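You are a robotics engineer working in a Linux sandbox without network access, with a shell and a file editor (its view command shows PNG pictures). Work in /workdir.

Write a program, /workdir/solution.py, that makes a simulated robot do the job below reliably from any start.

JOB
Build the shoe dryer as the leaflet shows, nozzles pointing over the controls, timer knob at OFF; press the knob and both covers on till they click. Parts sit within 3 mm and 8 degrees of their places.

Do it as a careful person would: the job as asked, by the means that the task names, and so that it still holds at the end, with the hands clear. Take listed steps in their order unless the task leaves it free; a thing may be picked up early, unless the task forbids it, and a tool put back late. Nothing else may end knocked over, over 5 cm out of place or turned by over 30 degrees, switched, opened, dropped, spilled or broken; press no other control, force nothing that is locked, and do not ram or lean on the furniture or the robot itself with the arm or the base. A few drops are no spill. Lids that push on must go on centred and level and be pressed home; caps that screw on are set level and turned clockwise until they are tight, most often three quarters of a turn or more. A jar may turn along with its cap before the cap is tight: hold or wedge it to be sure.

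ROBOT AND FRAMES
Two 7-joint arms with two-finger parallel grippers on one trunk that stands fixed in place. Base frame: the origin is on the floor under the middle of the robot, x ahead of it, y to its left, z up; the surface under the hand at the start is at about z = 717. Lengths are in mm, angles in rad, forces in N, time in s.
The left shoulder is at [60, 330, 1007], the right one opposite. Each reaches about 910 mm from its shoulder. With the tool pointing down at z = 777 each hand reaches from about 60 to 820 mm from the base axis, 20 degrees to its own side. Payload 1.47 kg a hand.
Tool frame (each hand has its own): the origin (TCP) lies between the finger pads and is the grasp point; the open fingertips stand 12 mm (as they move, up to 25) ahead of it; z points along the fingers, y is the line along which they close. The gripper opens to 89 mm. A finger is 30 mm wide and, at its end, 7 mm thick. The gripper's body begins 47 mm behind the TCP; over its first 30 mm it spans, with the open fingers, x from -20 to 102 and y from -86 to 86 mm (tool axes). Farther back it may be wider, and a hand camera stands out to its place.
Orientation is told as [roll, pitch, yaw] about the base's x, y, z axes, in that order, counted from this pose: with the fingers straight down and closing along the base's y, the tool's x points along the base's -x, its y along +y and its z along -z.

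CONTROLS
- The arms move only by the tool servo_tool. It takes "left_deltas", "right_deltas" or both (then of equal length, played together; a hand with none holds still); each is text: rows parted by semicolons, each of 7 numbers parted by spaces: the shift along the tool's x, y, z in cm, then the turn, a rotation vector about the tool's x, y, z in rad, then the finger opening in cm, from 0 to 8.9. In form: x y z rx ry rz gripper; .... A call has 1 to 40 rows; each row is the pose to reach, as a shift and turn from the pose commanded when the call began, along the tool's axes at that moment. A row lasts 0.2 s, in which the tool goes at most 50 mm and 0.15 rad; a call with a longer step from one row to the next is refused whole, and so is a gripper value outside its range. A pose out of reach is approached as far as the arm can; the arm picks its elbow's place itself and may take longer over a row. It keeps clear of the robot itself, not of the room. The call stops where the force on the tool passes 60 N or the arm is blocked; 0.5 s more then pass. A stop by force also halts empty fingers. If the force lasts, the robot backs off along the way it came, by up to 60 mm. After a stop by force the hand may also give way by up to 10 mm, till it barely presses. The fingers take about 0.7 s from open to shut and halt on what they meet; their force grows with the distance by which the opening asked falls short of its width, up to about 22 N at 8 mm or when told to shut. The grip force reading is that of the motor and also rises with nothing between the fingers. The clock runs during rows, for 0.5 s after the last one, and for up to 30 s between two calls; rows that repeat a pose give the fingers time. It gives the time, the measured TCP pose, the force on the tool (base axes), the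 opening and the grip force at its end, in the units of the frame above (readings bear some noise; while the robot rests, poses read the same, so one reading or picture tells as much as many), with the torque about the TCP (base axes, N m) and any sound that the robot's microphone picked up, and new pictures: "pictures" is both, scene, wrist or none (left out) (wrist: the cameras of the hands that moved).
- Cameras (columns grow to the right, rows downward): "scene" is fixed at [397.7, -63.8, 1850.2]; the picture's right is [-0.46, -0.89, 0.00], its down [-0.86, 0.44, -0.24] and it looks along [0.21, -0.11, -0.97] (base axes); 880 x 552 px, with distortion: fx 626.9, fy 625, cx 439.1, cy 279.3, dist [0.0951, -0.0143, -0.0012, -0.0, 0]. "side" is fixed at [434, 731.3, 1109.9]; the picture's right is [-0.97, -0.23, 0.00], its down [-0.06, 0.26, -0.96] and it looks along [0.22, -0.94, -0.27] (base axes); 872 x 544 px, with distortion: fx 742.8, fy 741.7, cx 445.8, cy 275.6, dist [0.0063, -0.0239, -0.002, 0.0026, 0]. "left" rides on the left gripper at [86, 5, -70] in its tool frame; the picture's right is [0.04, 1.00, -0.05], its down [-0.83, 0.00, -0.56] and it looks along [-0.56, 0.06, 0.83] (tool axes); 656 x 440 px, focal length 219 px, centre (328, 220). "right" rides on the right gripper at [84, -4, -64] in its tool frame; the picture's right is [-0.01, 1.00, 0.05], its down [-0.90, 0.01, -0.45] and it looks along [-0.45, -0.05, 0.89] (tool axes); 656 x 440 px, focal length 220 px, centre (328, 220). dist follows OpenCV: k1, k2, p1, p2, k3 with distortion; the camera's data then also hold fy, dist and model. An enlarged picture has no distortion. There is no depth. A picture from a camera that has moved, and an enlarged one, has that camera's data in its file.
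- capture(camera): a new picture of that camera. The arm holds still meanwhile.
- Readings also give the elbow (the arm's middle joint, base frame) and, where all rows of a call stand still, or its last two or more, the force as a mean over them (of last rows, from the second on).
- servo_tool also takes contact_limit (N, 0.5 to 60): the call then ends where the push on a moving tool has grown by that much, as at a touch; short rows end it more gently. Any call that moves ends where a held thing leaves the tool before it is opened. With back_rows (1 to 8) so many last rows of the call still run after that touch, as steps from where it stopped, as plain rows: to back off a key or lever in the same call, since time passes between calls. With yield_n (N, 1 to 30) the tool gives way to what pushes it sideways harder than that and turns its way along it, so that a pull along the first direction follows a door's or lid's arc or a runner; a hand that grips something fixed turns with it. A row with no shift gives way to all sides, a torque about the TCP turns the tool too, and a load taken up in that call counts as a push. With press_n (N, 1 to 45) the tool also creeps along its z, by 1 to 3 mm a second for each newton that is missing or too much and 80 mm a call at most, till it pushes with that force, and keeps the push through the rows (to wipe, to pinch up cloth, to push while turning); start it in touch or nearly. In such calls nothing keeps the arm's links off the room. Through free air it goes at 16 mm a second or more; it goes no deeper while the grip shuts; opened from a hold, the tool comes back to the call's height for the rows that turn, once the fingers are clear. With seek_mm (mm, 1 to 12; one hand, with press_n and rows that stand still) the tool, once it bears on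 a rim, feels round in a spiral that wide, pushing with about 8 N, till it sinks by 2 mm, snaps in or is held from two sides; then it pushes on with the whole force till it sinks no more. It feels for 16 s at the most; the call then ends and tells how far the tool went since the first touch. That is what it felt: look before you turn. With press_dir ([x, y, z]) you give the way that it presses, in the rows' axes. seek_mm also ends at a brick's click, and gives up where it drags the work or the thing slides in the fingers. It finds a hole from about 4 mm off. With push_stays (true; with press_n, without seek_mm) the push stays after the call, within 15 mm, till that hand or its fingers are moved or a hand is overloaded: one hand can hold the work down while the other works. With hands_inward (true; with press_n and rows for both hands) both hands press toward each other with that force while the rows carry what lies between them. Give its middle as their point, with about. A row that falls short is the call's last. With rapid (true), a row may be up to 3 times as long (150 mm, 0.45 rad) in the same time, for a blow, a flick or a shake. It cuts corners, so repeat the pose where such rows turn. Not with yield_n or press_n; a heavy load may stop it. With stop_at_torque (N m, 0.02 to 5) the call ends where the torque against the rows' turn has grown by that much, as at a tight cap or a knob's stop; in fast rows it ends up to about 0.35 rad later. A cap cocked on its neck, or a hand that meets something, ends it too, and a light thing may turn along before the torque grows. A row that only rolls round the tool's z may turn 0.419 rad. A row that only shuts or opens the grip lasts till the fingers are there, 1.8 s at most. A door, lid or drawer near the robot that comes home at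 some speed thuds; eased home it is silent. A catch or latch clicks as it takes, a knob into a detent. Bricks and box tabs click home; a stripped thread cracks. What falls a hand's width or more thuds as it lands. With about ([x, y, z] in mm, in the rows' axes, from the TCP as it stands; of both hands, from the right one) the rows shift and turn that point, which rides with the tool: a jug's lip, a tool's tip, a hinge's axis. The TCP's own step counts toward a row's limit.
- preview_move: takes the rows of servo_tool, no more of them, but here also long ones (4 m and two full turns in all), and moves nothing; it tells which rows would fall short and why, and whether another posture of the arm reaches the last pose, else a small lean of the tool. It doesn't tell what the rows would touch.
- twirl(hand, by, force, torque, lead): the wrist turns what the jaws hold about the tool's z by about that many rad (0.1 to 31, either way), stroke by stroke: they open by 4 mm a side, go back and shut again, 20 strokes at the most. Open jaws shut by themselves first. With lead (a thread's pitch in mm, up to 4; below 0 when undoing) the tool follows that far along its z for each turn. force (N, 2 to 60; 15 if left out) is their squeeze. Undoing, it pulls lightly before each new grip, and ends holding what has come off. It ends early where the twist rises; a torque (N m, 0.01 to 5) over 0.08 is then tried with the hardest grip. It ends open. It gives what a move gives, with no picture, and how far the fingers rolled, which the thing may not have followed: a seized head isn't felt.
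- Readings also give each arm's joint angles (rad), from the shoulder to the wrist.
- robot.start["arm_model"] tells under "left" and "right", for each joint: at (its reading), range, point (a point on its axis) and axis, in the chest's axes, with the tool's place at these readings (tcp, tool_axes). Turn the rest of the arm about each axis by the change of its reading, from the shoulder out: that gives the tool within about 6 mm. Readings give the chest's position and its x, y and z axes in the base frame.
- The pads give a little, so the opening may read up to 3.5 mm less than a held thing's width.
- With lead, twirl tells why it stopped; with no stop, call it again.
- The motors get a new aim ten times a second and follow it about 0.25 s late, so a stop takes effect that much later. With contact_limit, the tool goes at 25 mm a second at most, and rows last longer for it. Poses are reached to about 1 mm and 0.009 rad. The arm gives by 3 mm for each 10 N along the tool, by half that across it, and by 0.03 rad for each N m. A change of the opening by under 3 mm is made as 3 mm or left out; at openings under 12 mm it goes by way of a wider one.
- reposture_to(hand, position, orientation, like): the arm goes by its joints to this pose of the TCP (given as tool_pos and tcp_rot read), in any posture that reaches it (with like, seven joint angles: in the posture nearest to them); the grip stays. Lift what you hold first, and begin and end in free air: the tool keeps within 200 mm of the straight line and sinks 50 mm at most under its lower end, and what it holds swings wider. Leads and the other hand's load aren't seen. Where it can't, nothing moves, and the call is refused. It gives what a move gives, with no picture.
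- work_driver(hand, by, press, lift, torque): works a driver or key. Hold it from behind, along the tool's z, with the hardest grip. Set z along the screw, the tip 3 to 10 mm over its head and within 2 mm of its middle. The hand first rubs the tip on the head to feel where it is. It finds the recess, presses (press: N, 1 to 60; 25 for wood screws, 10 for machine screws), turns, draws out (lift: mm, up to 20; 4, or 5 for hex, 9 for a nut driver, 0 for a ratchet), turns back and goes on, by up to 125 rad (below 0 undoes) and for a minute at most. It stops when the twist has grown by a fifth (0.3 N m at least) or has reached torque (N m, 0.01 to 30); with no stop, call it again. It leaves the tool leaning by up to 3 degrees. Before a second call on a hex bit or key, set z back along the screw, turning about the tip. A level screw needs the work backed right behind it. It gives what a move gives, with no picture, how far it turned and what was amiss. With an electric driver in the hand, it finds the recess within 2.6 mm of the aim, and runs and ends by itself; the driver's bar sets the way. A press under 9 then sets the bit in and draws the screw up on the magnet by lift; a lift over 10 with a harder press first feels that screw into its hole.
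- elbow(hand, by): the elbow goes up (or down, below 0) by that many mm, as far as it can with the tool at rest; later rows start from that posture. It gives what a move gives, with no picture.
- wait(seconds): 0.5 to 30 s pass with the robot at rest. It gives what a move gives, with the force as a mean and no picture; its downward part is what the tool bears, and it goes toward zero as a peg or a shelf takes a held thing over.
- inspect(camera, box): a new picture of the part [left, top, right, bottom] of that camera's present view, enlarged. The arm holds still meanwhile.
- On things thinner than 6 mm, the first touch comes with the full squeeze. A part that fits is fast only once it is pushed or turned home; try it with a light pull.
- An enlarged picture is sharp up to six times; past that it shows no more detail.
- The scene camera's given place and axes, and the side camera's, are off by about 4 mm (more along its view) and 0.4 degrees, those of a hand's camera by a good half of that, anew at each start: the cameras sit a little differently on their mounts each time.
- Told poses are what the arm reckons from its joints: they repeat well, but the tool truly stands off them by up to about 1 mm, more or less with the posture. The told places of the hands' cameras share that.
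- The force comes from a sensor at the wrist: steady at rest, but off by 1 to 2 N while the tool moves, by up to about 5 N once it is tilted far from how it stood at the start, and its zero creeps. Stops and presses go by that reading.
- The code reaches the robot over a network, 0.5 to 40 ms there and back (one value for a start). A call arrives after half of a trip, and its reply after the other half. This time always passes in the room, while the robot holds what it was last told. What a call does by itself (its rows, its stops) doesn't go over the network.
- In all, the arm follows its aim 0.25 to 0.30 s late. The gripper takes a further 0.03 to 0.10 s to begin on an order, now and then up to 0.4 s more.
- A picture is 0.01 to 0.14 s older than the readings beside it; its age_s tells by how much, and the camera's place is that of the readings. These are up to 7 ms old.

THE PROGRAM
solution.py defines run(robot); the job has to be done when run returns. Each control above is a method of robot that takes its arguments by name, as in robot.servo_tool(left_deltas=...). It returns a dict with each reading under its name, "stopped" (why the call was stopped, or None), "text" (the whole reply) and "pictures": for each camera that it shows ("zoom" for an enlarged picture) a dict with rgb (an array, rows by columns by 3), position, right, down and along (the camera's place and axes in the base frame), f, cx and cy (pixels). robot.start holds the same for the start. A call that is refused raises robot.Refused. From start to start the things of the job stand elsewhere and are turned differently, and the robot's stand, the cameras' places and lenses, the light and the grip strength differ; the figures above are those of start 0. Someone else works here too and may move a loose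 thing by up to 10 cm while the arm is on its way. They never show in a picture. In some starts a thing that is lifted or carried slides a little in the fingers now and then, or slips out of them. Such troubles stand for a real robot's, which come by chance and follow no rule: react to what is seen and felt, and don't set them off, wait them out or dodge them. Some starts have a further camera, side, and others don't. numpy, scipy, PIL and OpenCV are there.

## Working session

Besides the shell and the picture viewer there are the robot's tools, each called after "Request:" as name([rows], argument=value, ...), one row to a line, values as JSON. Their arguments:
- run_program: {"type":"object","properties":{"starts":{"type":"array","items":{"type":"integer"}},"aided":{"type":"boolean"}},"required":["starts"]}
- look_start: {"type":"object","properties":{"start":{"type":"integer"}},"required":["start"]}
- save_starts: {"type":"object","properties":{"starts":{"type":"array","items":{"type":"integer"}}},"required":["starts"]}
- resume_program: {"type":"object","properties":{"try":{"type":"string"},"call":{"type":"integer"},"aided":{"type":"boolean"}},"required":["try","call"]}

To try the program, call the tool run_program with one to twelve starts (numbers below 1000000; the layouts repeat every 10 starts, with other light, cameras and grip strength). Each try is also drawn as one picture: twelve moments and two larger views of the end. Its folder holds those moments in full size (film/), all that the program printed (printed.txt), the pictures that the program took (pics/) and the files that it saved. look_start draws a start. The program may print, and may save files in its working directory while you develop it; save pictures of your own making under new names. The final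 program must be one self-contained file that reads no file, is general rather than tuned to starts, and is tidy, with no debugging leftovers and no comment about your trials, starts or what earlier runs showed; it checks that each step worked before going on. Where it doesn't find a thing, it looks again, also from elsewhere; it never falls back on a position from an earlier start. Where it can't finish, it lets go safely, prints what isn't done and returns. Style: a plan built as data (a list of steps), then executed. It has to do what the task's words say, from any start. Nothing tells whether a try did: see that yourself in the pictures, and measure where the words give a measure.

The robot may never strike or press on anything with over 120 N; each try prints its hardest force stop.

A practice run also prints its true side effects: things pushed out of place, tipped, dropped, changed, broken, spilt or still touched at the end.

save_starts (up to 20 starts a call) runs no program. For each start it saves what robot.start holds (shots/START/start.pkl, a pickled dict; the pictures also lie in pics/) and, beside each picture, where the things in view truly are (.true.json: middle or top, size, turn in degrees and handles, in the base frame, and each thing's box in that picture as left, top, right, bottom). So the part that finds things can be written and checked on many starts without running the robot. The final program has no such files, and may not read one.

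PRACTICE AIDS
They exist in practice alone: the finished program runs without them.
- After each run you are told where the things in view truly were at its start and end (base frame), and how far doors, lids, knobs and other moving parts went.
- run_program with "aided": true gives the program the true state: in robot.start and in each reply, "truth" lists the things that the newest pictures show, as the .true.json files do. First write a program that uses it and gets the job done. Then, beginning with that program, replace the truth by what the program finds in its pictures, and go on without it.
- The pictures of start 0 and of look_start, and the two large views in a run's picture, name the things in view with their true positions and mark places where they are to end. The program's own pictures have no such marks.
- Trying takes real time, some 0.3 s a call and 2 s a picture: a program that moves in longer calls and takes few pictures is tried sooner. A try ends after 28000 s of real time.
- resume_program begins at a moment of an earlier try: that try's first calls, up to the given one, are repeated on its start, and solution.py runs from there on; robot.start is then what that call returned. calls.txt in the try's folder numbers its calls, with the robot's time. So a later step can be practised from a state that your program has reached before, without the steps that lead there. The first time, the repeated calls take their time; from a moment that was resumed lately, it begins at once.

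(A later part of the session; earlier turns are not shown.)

View /workdir/v/a.png

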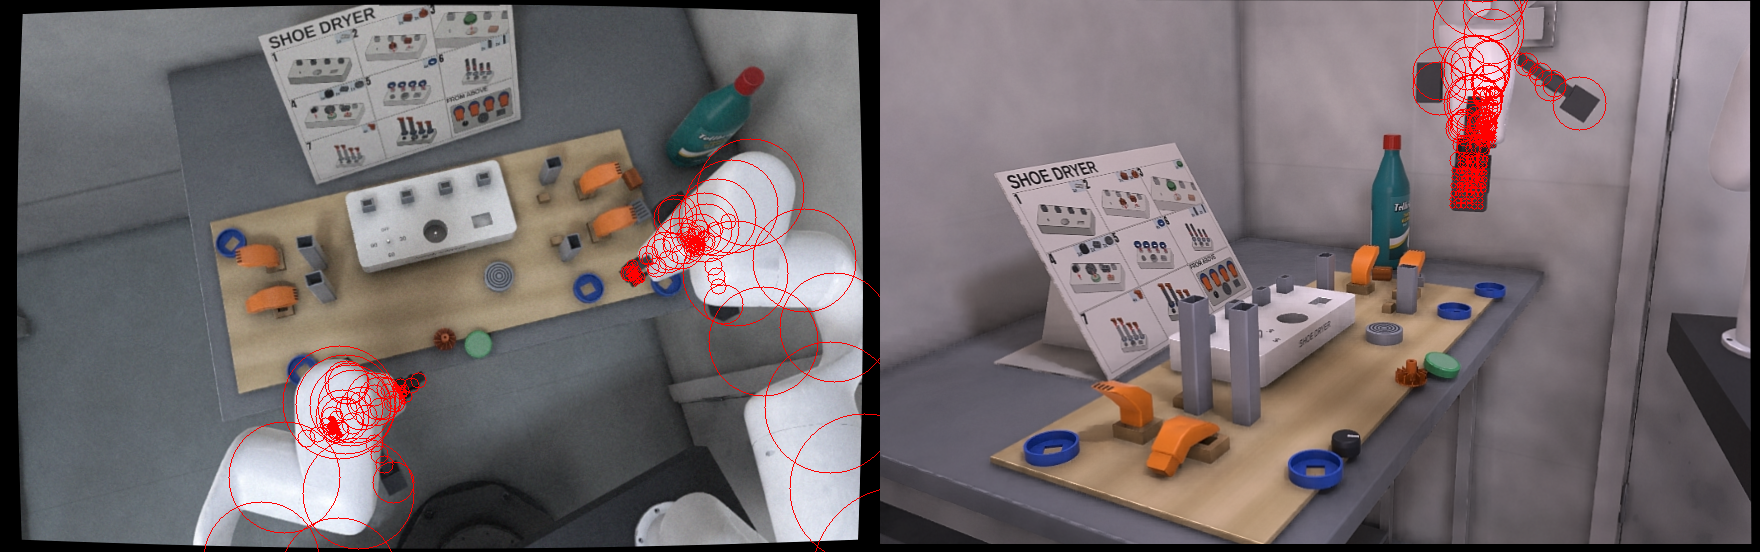

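```bash
cd /workdir && ls -la . src dev exp runs v | head -150
```

```text
.:
total 56
drwxr-xr-x 10 agent agent 4096 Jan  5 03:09 .
drwxr-xr-x 22 root  root  4096 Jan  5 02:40 ..
drwxr-xr-x  2 agent agent 4096 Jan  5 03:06 dev
drwxr-xr-x  2 agent agent 4096 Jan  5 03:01 exp
drwxr-xr-x  2 agent agent 4096 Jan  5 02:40 pics
drwxr-xr-x  6 agent agent 4096 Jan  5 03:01 runs
drwxr-xr-x 22 agent agent 4096 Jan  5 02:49 shots
-rw-r--r--  1 agent agent 9571 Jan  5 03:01 solution.py
drwxr-xr-x  2 agent agent 4096 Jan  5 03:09 src
drwxr-xr-x  3 agent agent 4096 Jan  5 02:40 start0
drwxr-xr-x  2 agent agent 4096 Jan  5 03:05 v

dev:
total 36
drwxr-xr-x  2 agent agent 4096 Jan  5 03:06 .
drwxr-xr-x 10 agent agent 4096 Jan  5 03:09 ..
-rw-r--r--  1 agent agent  839 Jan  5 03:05 base0.pkl
-rw-r--r--  1 agent agent 1760 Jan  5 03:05 f1.py
-rw-r--r--  1 agent agent 3629 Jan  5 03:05 f2.py
-rw-r--r--  1 agent agent 3591 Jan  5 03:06 f3.py
-rw-r--r--  1 agent agent 3749 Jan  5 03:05 lib.py
-rw-r--r--  1 agent agent  728 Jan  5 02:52 m.py
-rw-r--r--  1 agent agent  297 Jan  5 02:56 sh.py

exp:
total 24
drwxr-xr-x  2 agent agent 4096 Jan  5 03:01 .
drwxr-xr-x 10 agent agent 4096 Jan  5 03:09 ..
-rw-r--r--  1 agent agent 3933 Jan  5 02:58 arm0.py
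-rw-r--r--  1 agent agent  956 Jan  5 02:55 e1.py
-rw-r--r--  1 agent agent 2159 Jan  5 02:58 e2.py
-rw-r--r--  1 agent agent 1608 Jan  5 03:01 e3.py

runs:
total 24
drwxr-xr-x  6 agent agent 4096 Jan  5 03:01 .
drwxr-xr-x 10 agent agent 4096 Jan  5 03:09 ..
drwxr-xr-x  4 agent agent 4096 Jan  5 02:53 002_start0
drwxr-xr-x  4 agent agent 4096 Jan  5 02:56 003_start0
drwxr-xr-x  4 agent agent 4096 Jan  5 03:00 004_start0
drwxr-xr-x  4 agent agent 4096 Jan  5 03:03 005_start0

src:
total 60
drwxr-xr-x  2 agent agent  4096 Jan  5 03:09 .
drwxr-xr-x 10 agent agent  4096 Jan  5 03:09 ..
-rw-r--r--  1 agent agent  4030 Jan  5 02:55 a_geom.py
-rw-r--r--  1 agent agent  6845 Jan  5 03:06 b_shape.py
-rw-r--r--  1 agent agent  8236 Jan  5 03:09 c_kit.py
-rw-r--r--  1 agent agent  6993 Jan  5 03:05 d_edges.py
-rw-r--r--  1 agent agent 12311 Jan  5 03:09 e_arm.py
-rw-r--r--  1 agent agent  1998 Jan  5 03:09 z_dev.py

v:
total 3212
drwxr-xr-x  2 agent agent    4096 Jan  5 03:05 .
drwxr-xr-x 10 agent agent    4096 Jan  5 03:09 ..
-rw-r--r--  1 agent agent 1306419 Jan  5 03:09 a.png
-rw-r--r--  1 agent agent 1971488 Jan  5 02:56 b.png
```

```bash
cd /workdir && cat src/a_geom.py src/b_shape.py
```

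```text
"""Builds the shoe dryer with two arms, from pictures and touch alone."""
import itertools
from dataclasses import dataclass, field

import cv2
import numpy as np
from scipy import ndimage
from scipy.optimize import least_squares
from scipy.spatial import ConvexHull, cKDTree
from scipy.spatial.transform import Rotation

# ======================================================================================
# Poses and cameras. Lengths are in mm; a pose is a 4 x 4 matrix.
# ======================================================================================

X, Y, Z = np.eye(3)
HANDS = ("left", "right")
TOOL_DOWN = np.diag([-1.0, 1.0, -1.0])


class Trouble(Exception):
    """A step did not work out."""


def unit(v):
    v = np.asarray(v, float)
    return v / np.maximum(np.linalg.norm(v, axis=-1, keepdims=True), 1e-12)


def length(v):
    return np.linalg.norm(v, axis=-1)


def rot(vector):
    return Rotation.from_rotvec(vector).as_matrix()


def rotvec(matrix):
    return Rotation.from_matrix(matrix).as_rotvec()


def pose(position=(0, 0, 0), rotation=None):
    T = np.eye(4)
    T[:3, 3] = position
    if rotation is not None:
        T[:3, :3] = rotation
    return T


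def spin(angle):
    return pose(rotation=rot(Z * angle))


def inv(T):
    return np.linalg.inv(T)


def apply(T, points):
    return np.asarray(points) @ T[:3, :3].T + T[:3, 3]


def shifted(T, by):
    T = T.copy()
    T[..., :3, 3] += by
    return T


def turned(T, vector, about):
    """T turned by a rotation vector about a point, both in T's outer frame."""
    R = rot(vector)
    return pose(about - R @ about, R) @ T


def gap(A, B):
    """Distance and angle between two poses."""
    return length(A[:3, 3] - B[:3, 3]), length(rotvec(A[:3, :3].T @ B[:3, :3]))


def heading(v):
    return np.arctan2(v[1], v[0])


def wrap(angle, period=2 * np.pi):
    return (angle + period / 2) % period - period / 2


def swing(a, b):
    """The shortest rotation vector that takes direction a to direction b."""
    axis = np.cross(a, b)
    angle = np.arctan2(length(axis), np.dot(a, b))
    if length(axis) < 1e-9:
        axis = np.cross(a, X if abs(a[0]) < 0.9 else Y)
    return unit(axis) * angle


class View:
    """A picture without distortion, and the camera that took it."""

    def __init__(self, picture, correction=None):
        rgb = np.ascontiguousarray(picture["rgb"], dtype=np.uint8)
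        self.f = float(picture["f"])
        self.centre = np.array([picture["cx"], picture["cy"]], float) - 0.5
        if picture.get("dist") is not None:
            ideal = np.array([[self.f, 0, self.centre[0]], [0, self.f, self.centre[1]], [0, 0, 1]])
            real = ideal.copy()
            real[1, 1] = picture.get("fy", self.f)
            rgb = cv2.undistort(rgb, real, np.array(picture["dist"], float), None, ideal)
        self.rgb = rgb
        self.size = np.array(rgb.shape[1::-1])
        u, _, vt = np.linalg.svd(np.column_stack([picture["right"], picture["down"], picture["along"]]))
        self.told = pose(picture["position"], u @ vt)
        self.correct(np.eye(4) if correction is None else correction)

    def correct(self, correction):
        self.pose = self.told @ correction
        self.eye = self.pose[:3, 3]

    def local(self, points):
        return (np.asarray(points) - self.eye) @ self.pose[:3, :3]

    def project(self, points):
        p = self.local(points)
        return p[..., :2] / np.maximum(p[..., 2:], 1.0) * self.f + self.centre

    def rays(self, pixels):
        p = (np.asarray(pixels, float) - self.centre) / self.f
        return unit(np.concatenate([p, np.ones(p.shape[:-1] + (1,))], -1) @ self.pose[:3, :3].T)

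    def on_level(self, pixels, z):
        """Where the rays of these pixels meet the level plane at height z."""
        d = self.rays(pixels)
        return self.eye + d * ((z - self.eye[2]) / np.minimum(d[..., 2:], -1e-6))

    def shows(self, pixels, margin=0):
        return np.all((pixels >= margin) & (pixels <= self.size - 1 - margin), axis=-1)


# ======================================================================================
# Shapes: triangle meshes with the lines that a camera sees of them
# ======================================================================================

def circle(diameter, z, x=0.0, y=0.0):
    a = (np.arange(32) + 0.5) * np.pi / 16
    r = 0.5015 * diameter
    return np.column_stack([x + r * np.cos(a), y + r * np.sin(a), np.full(32, z)])


def oblong(width, depth, z, corner=0.0, x=0.0, y=0.0, per_corner=1):
    """A rectangle, counter-clockwise, with so many points on each rounded corner."""
    points = []
    for k, (sx, sy) in enumerate([(1, 1), (-1, 1), (-1, -1), (1, -1)]):
        for a in (k + np.linspace(0, 1, per_corner)) * np.pi / 2:
            points.append([x + sx * (width / 2 - corner) + corner * np.cos(a),
                           y + sy * (depth / 2 - corner) + corner * np.sin(a), z])
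    return np.array(points)


def loft(rings, bored=False):
    """The skin over rings, from the outer foot upward. Bored: the last joins the first."""
    n, m = len(rings[0]), len(rings)
    faces = []
    for k in range(m if bored else m - 1):
        for i in range(n):
            low, high, j = k * n, (k + 1) % m * n, (i + 1) % n
            faces += [(low + i, low + j, high + j), (low + i, high + j, high + i)]
    if not bored:
        top = (m - 1) * n
        for i in range(1, n - 1):
            faces += [(0, i + 1, i), (top, top + i, top + i + 1)]
    return np.vstack(rings), np.array(faces)


def hull(points):
    points = np.asarray(points, float)
    skin = ConvexHull(points)
    faces = skin.simplices.copy()
    a, b, c = points[faces].transpose(1, 0, 2)
    inward = np.sum(np.cross(b - a, c - a) * skin.equations[:, :3], 1) < 0
    faces[inward] = faces[inward, ::-1]
    return points, faces


def topped(rings, points):
    """A loft whose last ring carries the hull of itself and these points."""
    n = len(rings[-1])
    lower, lower_faces = loft(rings)
    upper, upper_faces = hull(np.vstack([rings[-1], points]))
    shared = len(lower) - n
    faces = [lower_faces[lower_faces.min(1) < shared], upper_faces[upper_faces.max(1) >= n] + shared]
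    return np.vstack([lower[:shared], upper]), np.vstack(faces)


def box(low, high):
    return hull(list(itertools.product(*zip(low, high))))


def thin_out(points, spacing):
    """Indices of one point in each cell of a grid."""
    return np.sort(np.unique(np.floor(points / spacing + 0.5), axis=0, return_index=True)[1])


class Shape:
    """Solids, and marks on them: (ring, shade), with shade -1 for dark inside, 1 for light."""

    def __init__(self, solids, marks=(), spacing=1.6):
        starts = np.cumsum([0] + [len(v) for v, _ in solids] + [len(r) for r, _ in marks])
        self.vertices = np.vstack([v for v, _ in solids] + [r for r, _ in marks])
        faces = np.vstack([f + start for (_, f), start in zip(solids, starts)])
        self.triangles = self.vertices[faces]
        a, b, c = self.triangles.transpose(1, 0, 2)
        self.areas = length(np.cross(b - a, c - a)) / 2
        self.normals = unit(np.cross(b - a, c - a))
        self.middle = (self.vertices.min(0) + self.vertices.max(0)) / 2
        self.radius = length(self.vertices - self.middle).max()
        self.corners = self.vertices[ConvexHull(self.vertices).vertices]
        self.spacing = spacing
        if spacing:
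            self._sample_lines(faces, marks, starts[len(solids):])
            self._sample_skin()

    def _sample_lines(self, faces, marks, starts):
        owner = {(f[k], f[(k + 1) % 3]): n for n, f in enumerate(faces.tolist()) for k in range(3)}
        lines = []
        for (i, j), n in owner.items():
            if i < j and (j, i) in owner:
                left, right = self.normals[n], self.normals[owner[j, i]]
                if left @ right < 0.9999:
                    lines.append((i, j, left, right, 0))
        for (ring, shade), start in zip(marks, starts):
            normal = unit(np.cross(ring, np.roll(ring, -1, 0)).sum(0))
            lines += [(start + i, start + (i + 1) % len(ring), normal, normal, shade) for i in range(len(ring))]
        first, last, left, right, shade = map(np.array, zip(*lines))
        span = self.vertices[last] - self.vertices[first]
        counts = np.floor(length(span) / self.spacing + 0.6).astype(int)
        line = np.repeat(np.arange(len(lines)), counts)
        along = np.concatenate([(np.arange(n) + 0.5) / max(n, 1) for n in counts])
        self.points = self.vertices[first[line]] + along[:, None] * span[line]
        self.tangents = unit(span[line])
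        self.left, self.right, self.shade = left[line], right[line], shade[line]
        self.sharp = np.sum(self.left * self.right, 1) < 0.55
        self.ends = first[line], last[line], along  #DEV

    def _sample_skin(self):
        dice = np.random.default_rng(0)
        face = dice.choice(len(self.areas), int(self.areas.sum() / 2), p=self.areas / self.areas.sum())
        points = np.einsum("nk,nkd->nd", dice.dirichlet([1, 1, 1], len(face)), self.triangles[face])
        keep = thin_out(points, 4.0)
        self.skin, self.skin_normals = points[keep], self.normals[face[keep]]
        rim = np.vstack([self.corners, self.points])
        self.cloud = np.vstack([rim[thin_out(rim, 2.5)], self.skin])

    def hides(self, eye, points):
        """Which points lie behind this shape as seen from the eye; all in its own frame."""
        sight = points - eye
        distance = length(sight)
        middle = self.middle - eye
        reach = np.clip(sight @ middle / distance, 0, distance)
        near = length(sight * (reach / distance)[:, None] - middle) < self.radius
        hidden = np.zeros(len(points), bool)
        if near.any():
            a, b, c = (self.triangles - eye).transpose(1, 0, 2)
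            volume = np.sum(a * np.cross(b, c), 1)
            front = volume < -1e-3
            a, b, c, volume = a[front], b[front], c[front], volume[front, None]
            u, v, w = (sight[near] @ (np.cross(p, q) / volume).T for p, q in ((b, c), (c, a), (a, b)))
            behind = u + v + w > 1 + 1.2 / distance[near, None]
            hidden[near] = (behind & (u >= 0) & (v >= 0) & (w >= 0)).any(1)
        return hidden

    def lines_seen(self, eye):
        """Indices of the line points in sight of the eye, and how much each is to be trusted."""
        sight = unit(eye - self.points)
        left, right = np.sum(sight * self.left, 1), np.sum(sight * self.right, 1)
        outline = left * right < 0
        facing = np.minimum(left, right)
        trust = np.where(self.shade != 0, 1.0 * (facing > 0.25), outline + 0.4 * (self.sharp & (facing > 0.05)))
        index = np.flatnonzero(trust)
        index = index[~self.hides(eye, self.points[index])]
        return index, trust[index]
```

```bash
cd /workdir && cat src/c_kit.py src/d_edges.py
```

```text
# ======================================================================================
# The kit. Sizes are those of a kit of scale 1; the scale is measured on the dryer's base.
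# A part's origin is the middle of its foot; the base's is the middle of its top face,
# with x along the row of spigots and y from the controls toward the spigots.
# ======================================================================================

BASE_HEIGHT = 45.7
BOARD_THICKNESS = 8.0
SPIGOTS = [(k * 71.35, 35.8) for k in (-1.5, -0.5, 0.5, 1.5)]
SPIGOT_HEIGHT = 24.1
WELL, POCKET, SHAFT = (0.0, -36.6), (86.65, -36.55), (-86.7, -36.55)
WELL_DEPTH, POCKET_DEPTH = 30.2, 10.0
CUP_FLOOR, FILTER_PLUG, NOZZLE_PLUG = 2.9, 2.6, 15.7
TUBE_LENGTH = {"short tube": 76.7, "long tube": 134.6}
BALL = unit([v for v in itertools.product((-1, 0, 1), repeat=3) if any(v)])


def rounded(width, depth, z, corner):
    return oblong(width, depth, z, corner, per_corner=3)


def spigot(width, depth, height, x=0.0, y=0.0):
    steps = [(0, 0), (0, height - 3.4), (2.8, height)]
    return loft([oblong(width - less, depth - less, z, 0, x, y) for less, z in steps])


def lathed(profile, at=(0, 0), bored=False):
    return loft([circle(diameter, z, *at) for diameter, z in profile], bored)


def base_form():
    body = loft([oblong(289.1, 144.4, z, 11.7, per_corner=8) for z in (-42.4, -0.1)]
                + [circle(44.4, z, *WELL) for z in (0, -WELL_DEPTH)])
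    shaft = lathed([(5.6, 0), (5.6, 8), (3.6, 10)], SHAFT)
    spindle = lathed([(5, -WELL_DEPTH), (5, -12), (3, -10)], WELL)
    marks = [(oblong(15.3, 9.5, SPIGOT_HEIGHT + 0.1, 0, *at), -1) for at in SPIGOTS]
    marks.append((oblong(35.7, 24.1, 0, 0, *POCKET), -1))
    return [body, shaft, spindle] + [spigot(23.3, 17.4, SPIGOT_HEIGHT, *at) for at in SPIGOTS], marks


def fan_form():
    wheel = lathed([(40.5, 0), (40.5, 1.9), (13.6, 1.9), (13.6, 26), (5.4, 26), (5.4, 0)], bored=True)
    blades = [loft([apply(spin(k * np.pi / 6), oblong(11.2, 1.1, z, 0, 13.6, 3.84)) for z in (1.9, 12.5)])
              for k in range(12)]
    return [wheel] + blades, []


def cedar_form():
    steps = [(1.4, 0), (0, 1.9), (0, 20.5), (3.5, 22.2)]
    return [loft([oblong(34.5 - less, 23 - less, z) for less, z in steps])], []


def filter_form():
    body = lathed([(41, 0), (43.5, FILTER_PLUG), (48.2, FILTER_PLUG), (48.2, 13.2), (45.8, 14.4)])
    return [body], [(circle(40.5, 14.4), 1)]


def knob_form():
    body = lathed([(6, 9), (6, 0), (30.6, 0), (30.6, 10.9), (28.9, 16.4), (27.4, 17.3)])
    return [body], [(oblong(2.6, 11.6, 17.7, 0, 0, 7.7), 1)]


def intake_form():
    body = lathed([(49, 12.5), (49, 0), (54.9, 0), (54.9, 16.3), (53.3, 17.4)])
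    rings = [(circle(11.54 + 10.58 * k + 2.64 * side, 17.5), -side) for k in range(4) for side in (-1, 1)]
    return [body], rings


def lid_form():
    steps = [(35.3, 23.8, 13), (35.3, 23.8, 0), (41.3, 29.8, 0), (41.3, 29.8, 16.4), (40.2, 28.7, 17)]
    return [loft([oblong(*step) for step in steps])], [(oblong(2.4, 19.35, 17.1, 0, 6.75 * k), -1) for k in range(-2, 3)]


def cup_form():
    wall = [circle(*step) for step in [(53.9, 0), (53.9, 12.5), (48.9, 12.5), (48.9, CUP_FLOOR)]]
    hole = [oblong(24 + more, 18.2 + more, z, 0.05, per_corner=8) for more, z in [(0, CUP_FLOOR), (2.4, 0)]]
    return [loft(wall + hole, bored=True)], []


def tube_form(height):
    steps = [(28.9, 23, 0, 2.6), (28.9, 23, height, 2.6), (24, 18.2, height, 0.05), (24, 18.2, 0, 0.05)]
    return [loft([rounded(*step) for step in steps], bored=True)], []


def nozzle_form():
    neck = [(20.5, 14.6, 0, 0.05), (23.3, 17.5, 2.9, 0.05), (23.3, 17.5, NOZZLE_PLUG, 0.05),
            (25.9, 20.2, NOZZLE_PLUG, 1), (28.9, 23.2, 18, 3.4), (28.9, 23.2, 34.5, 3.4)]
    head = [(14.8, 6, 47), (17.2, -14.2, 63.9), (17.5, -33.7, 65.6), (14, -34.2, 71.1), (12.1, -46.4, 73.8)]
    points = np.vstack([[side * x, y, z] + 1.9 * BALL for x, y, z in head for side in (1, -1)])
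    slits = [(oblong(3.15, 8.2, 75.3, 0, 5.78 * k, -44.1), -1) for k in (-1.5, -0.5, 0.5, 1.5)]
    return [topped([rounded(*step) for step in neck], points)], slits


def holder_form():
    steps = [(40.3, 34.2, 0), (40.3, 34.2, 14.8), (24.1, 18.2, 14.8), (24.1, 18.2, 0)]
    return [loft([oblong(*step) for step in steps], bored=True)], []


@dataclass
class Grip:
    """Two parallel faces to pinch: the closing axis, their distance, and their extent across and in z."""
    axis: np.ndarray
    width: float
    across: tuple
    height: tuple


@dataclass(eq=False)
class Kind:
    name: str
    colour: str
    form: tuple
    turns: int                                  # like positions in a full turn about z
    usual: list                                 # own directions that commonly point down
    unusual: list = field(default_factory=list)
    grips: list = field(default_factory=list)
    is_round: bool = False                      # gripped alike from all sides

    def scaled(self, scale):
        solids, marks = self.form
        self.scale = scale
        self.shape = Shape([(v * scale, f) for v, f in solids], [(r * scale, s) for r, s in marks],
                           spacing=2.5 if self.name == "base" else 1.6)
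        self.rests = [self._rest(down) for down in self.usual + self.unusual]
        return self

    def _rest(self, down):
        """The pose, on the plane z = 0 and centred on the origin, of lying with about this side down."""
        shape, down = self.shape, unit(down)
        if abs(down).max() < 1:
            volumes = np.linalg.det(shape.triangles)
            weight_at = volumes @ shape.triangles.sum(1) / 4 / volumes.sum()
            facets = ConvexHull(shape.corners - weight_at).equations
            feet = -facets[:, 3:] * facets[:, :3]
            stable = facets[(feet @ facets[:, :3].T + facets[:, 3]).max(1) < 0.01, :3]
            down = stable[np.argmax(stable @ down)]
        T = pose(rotation=rot(swing(down, -Z)))
        return shifted(T, -np.r_[apply(T, shape.middle)[:2], apply(T, shape.corners)[:, 2].min()])


def tube_kind(name):
    top = TUBE_LENGTH[name]
    spans = [(top - 24, top), (top - 44, top - 20), (20, 44), (0, 24)]
    grips = [grip for span in spans for grip in (Grip(X, 28.9, (-9, 9), span), Grip(Y, 23, (-12, 12), span))]
    return Kind(name, "grey", tube_form(top), 2, [-Z, X, Y], grips=grips)


def make_kinds(scale):
    kinds = [
        Kind("base", "white", base_form(), 1, [-Z]),
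        Kind("drip cup", "blue", cup_form(), 2, [-Z], [Z, X, Y], [Grip(X, 53.9, (0, 0), (0, 12.5))], True),
        Kind("air filter", "green", filter_form(), 24, [-Z], [Z, X], [Grip(X, 48.2, (0, 0), (2.6, 13.2))], True),
        Kind("nozzle", "red", nozzle_form(), 1, [-Z, (0, -0.87, -0.5), (1, 0, -0.1), (-1, 0, -0.1)],
             [(0, 1, 0.2), (0, 0.64, 0.77)],
             [Grip(X, 38.6, (-33.7, -14.2), (64.7, 64.7)), Grip(X, 28.9, (-8, 8), (18, 34.5)),
              Grip(Y, 23.2, (-11, 11), (18, 34.5))]),
        Kind("fan wheel", "red", fan_form(), 12, [-Z], [(0.7, 0, 0.7), (1, 0, 0.1)],
             [Grip(X, 13.6, (0, 0), (13.5, 26)), Grip(X, 40.5, (0, 0), (0, 6))], True),
        Kind("intake cover", "grey", intake_form(), 24, [-Z], [Z, X], [Grip(X, 54.9, (0, 0), (0, 16.3))], True),
        Kind("cedar cover", "grey", lid_form(), 2, [-Z], [Z, X, Y],
             [Grip(X, 41.3, (-14, 14), (0, 16.4)), Grip(Y, 29.8, (-20, 20), (0, 16.4))]),
        tube_kind("long tube"),
        tube_kind("short tube"),
        Kind("cedar block", "red", cedar_form(), 2, [-Z], [Z, X, Y],
             [Grip(X, 34.5, (-11, 11), (2, 20.5)), Grip(Y, 23, (-17, 17), (2, 20.5))]),
        Kind("timer knob", "black", knob_form(), 1, [-Z], [Z, X], [Grip(X, 30.6, (0, 0), (0, 12))], True),
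        Kind("holder", "wood", holder_form(), 2, [-Z]),
        Kind("peg", "wood", ([spigot(22, 16.2, 13.5)], []), 2, [-Z]),
    ]
    return {kind.name: kind.scaled(scale) for kind in kinds}


@dataclass(eq=False)
class Thing:
    kind: Kind
    pose: np.ndarray = None     # None while its place is not known
    fitted: bool = False

    @property
    def middle(self):
        return apply(self.pose, self.kind.shape.middle)

    @property
    def body(self):
        return self.kind.shape, self.pose


# ======================================================================================
# Fitting shapes to the edges in pictures
# ======================================================================================

OPPONENT = np.array([[0.33, 0.34, 0.33], [1.3, -1.3, 0.0], [0.55, 0.55, -1.1]], np.float32)


class Photo(View):
    """A view prepared for edge search. Screens are (shape, pose) pairs that block the sight."""

    def __init__(self, picture, correction=None, screens=()):
        super().__init__(picture, correction)
        self.screens = list(screens)
        self._blurred = {}

    def blurred(self, sigma):
        level = max(0, int(round(2 * np.log2(max(sigma, 0.1) / 0.8))))
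        if level not in self._blurred:
            self._blurred[level] = cv2.GaussianBlur(self.rgb.astype(np.float32), (0, 0), 0.8 * 2 ** (level / 2))
        return self._blurred[level]

    def open_to(self, points, others=()):
        """Which points lie in the picture with nothing known before them."""
        clear = self.shows(self.project(points), 3) & (self.local(points)[:, 2] > 10)
        for shape, T in [*self.screens, *others]:
            back = inv(T)
            clear[clear] = ~shape.hides(apply(back, self.eye), apply(back, points[clear]))
        return clear

    def lines_of(self, shape, T, others=()):
        index, trust = shape.lines_seen(apply(inv(T), self.eye))
        clear = self.open_to(apply(T, shape.points[index]), others)
        return index[clear], trust[clear]

    def match(self, shape, T, index, reach):
        """For each line point, the nearest good edge within reach (mm).

        Gives the normal of the plane through the eye and that edge, and the edge's clearness.
        """
        points, tangents = apply(T, shape.points[index]), shape.tangents[index] @ T[:3, :3].T
        pixels = self.project(points)
        along = unit(self.project(points + 0.1 * tangents) - pixels)
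        across = along[:, ::-1] * [1, -1]
        aside = unit(np.cross(points - self.eye, tangents))
        per_mm = np.abs(np.sum((self.project(points + aside) - pixels) * across, 1))
        step = np.maximum(reach * per_mm / 8, 0.3)
        sigma = max(0.8, 0.8 * np.median(step))
        slots = np.arange(-9, 10)
        centres = pixels[:, None] + (step[:, None] * slots)[..., None] * across[:, None]
        image = self.blurred(sigma)

        def tone(ahead, beside):
            at = (centres + sigma * (ahead * along + beside * across)[:, None]).astype(np.float32)
            return cv2.remap(image, at, None, cv2.INTER_LINEAR, borderMode=cv2.BORDER_REPLICATE)

        a, b, c, d = tone(1.5, 1), tone(-1.5, 1), tone(1.5, -1), tone(-1.5, -1)
        level = (a + d).mean(1, keepdims=True) / 2 + 18
        rise, drift = (a + b - c - d) / (2 * level) @ OPPONENT.T, (a + c - b - d) / (3 * level) @ OPPONENT.T
        strength = np.maximum(length(rise) - length(drift), 0)
        strength *= shape.shade[index, None] * rise[..., 0] >= 0
        before, here, after = strength[:, :-2], strength[:, 1:-1], strength[:, 2:]
        clearness = here ** 2 / (here ** 2 + 0.035 ** 2) * ((here >= before) & (here > after))
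        best = np.argmax(clearness * here ** 0.35 * np.exp(-0.5 * (slots[1:-1] / 5.5) ** 2), 1)
        rows = np.arange(len(index))
        before, here, after = before[rows, best], here[rows, best], after[rows, best]
        fine = np.clip((after - before) / np.maximum(2 * (2 * here - before - after), 1e-6), -0.5, 0.5)
        found = pixels + ((slots[1:-1][best] + fine) * step)[:, None] * across
        return unit(np.cross(self.rays(found), tangents)), clearness[rows, best]

    def grain(self, point):
        """The size of a pixel at this point."""
        return self.local(point)[2] / self.f


@dataclass
class Fit:
    pose: np.ndarray
    support: float      # share of the lines in sight that lie on an edge
    seen: float         # length of the lines in sight
    doubt: float        # standard error of the place, in its worst direction


def nudged(T, step, about):
    return shifted(turned(T, step[3:], about), step[:3])


def edge_support(shape, T, photos, lines):
    good = total = 0.0
    for photo, (index, trust) in zip(photos, lines):
        if len(index):
            slack = max(0.55, 1.1 * photo.grain(T[:3, 3]))
            planes, clearness = photo.match(shape, T, index, 1.8 * slack)
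            miss = np.sum(planes * (apply(T, shape.points[index]) - photo.eye), 1)
            good += np.sum(trust * clearness / (1 + (miss / slack) ** 4))
            total += trust.sum()
    return good / max(total, 1.0), total * shape.spacing


def fit_shape(shape, T, photos, stiffness, others=(), reaches=(4, 2.5, 1.5, 1, 0.7), prior=None):
    """Moves the pose T till the shape's lines lie on the photos' edges.

    A spring of this 6 x 6 stiffness (shift of the middle, then turn) ties it to the prior.
    """
    prior = T if prior is None else prior
    lines, lines_at, information = None, T, stiffness
    for reach in reaches:
        if lines is None or np.dot(gap(T, lines_at), (1, 40)) > 2:
            lines, lines_at = [photo.lines_of(shape, T, others) for photo in photos], T
        found = [(shape.points[index], trust, *photo.match(shape, T, index, reach), photo)
                 for photo, (index, trust) in zip(photos, lines) if len(index)]
        if not found:
            break
        own = np.vstack([f[0] for f in found])
        planes = np.vstack([f[2] for f in found])
        levels = np.concatenate([f[2] @ f[4].eye for f in found])
        noise = np.concatenate([np.full(len(f[0]), np.hypot(0.2, 0.5 * f[4].grain(T[:3, 3]))) for f in found])
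        trust = np.concatenate([f[1] * f[3] for f in found]) * shape.spacing / 8 / noise ** 2
        for width in (0.6, 0.4, 0.3):
            points, middle = apply(T, own), apply(T, shape.middle)
            miss = np.sum(planes * points, 1) - levels
            weight = trust / (1 + (miss / np.maximum(width * reach, 1.5 * noise)) ** 2) ** 2 / max(1, reach) ** 2
            slope = np.hstack([planes, np.cross(points - middle, planes)])
            strain = np.r_[middle - apply(prior, shape.middle), rotvec(T[:3, :3] @ prior[:3, :3].T)]
            information = slope.T @ (slope * weight[:, None]) + stiffness
            T = nudged(T, -np.linalg.solve(information, slope.T @ (weight * miss) + stiffness @ strain), middle)
    if lines is None or np.dot(gap(T, lines_at), (1, 40)) > 1:
        lines = [photo.lines_of(shape, T, others) for photo in photos]
    doubt = np.sqrt(np.linalg.eigvalsh(np.linalg.inv(information)[:3, :3]).max())
    return Fit(T, *edge_support(shape, T, photos, lines), doubt)


def spring(shift, turn, axes=np.eye(3)):
    """Stiffness for these standard errors (mm, degrees) along and about the given axes."""
    frame = np.kron(np.eye(2), axes)
    errors = np.r_[np.broadcast_to(shift, 3), np.radians(np.broadcast_to(turn, 3))]
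    return frame @ np.diag(errors ** -2.0) @ frame.T
```

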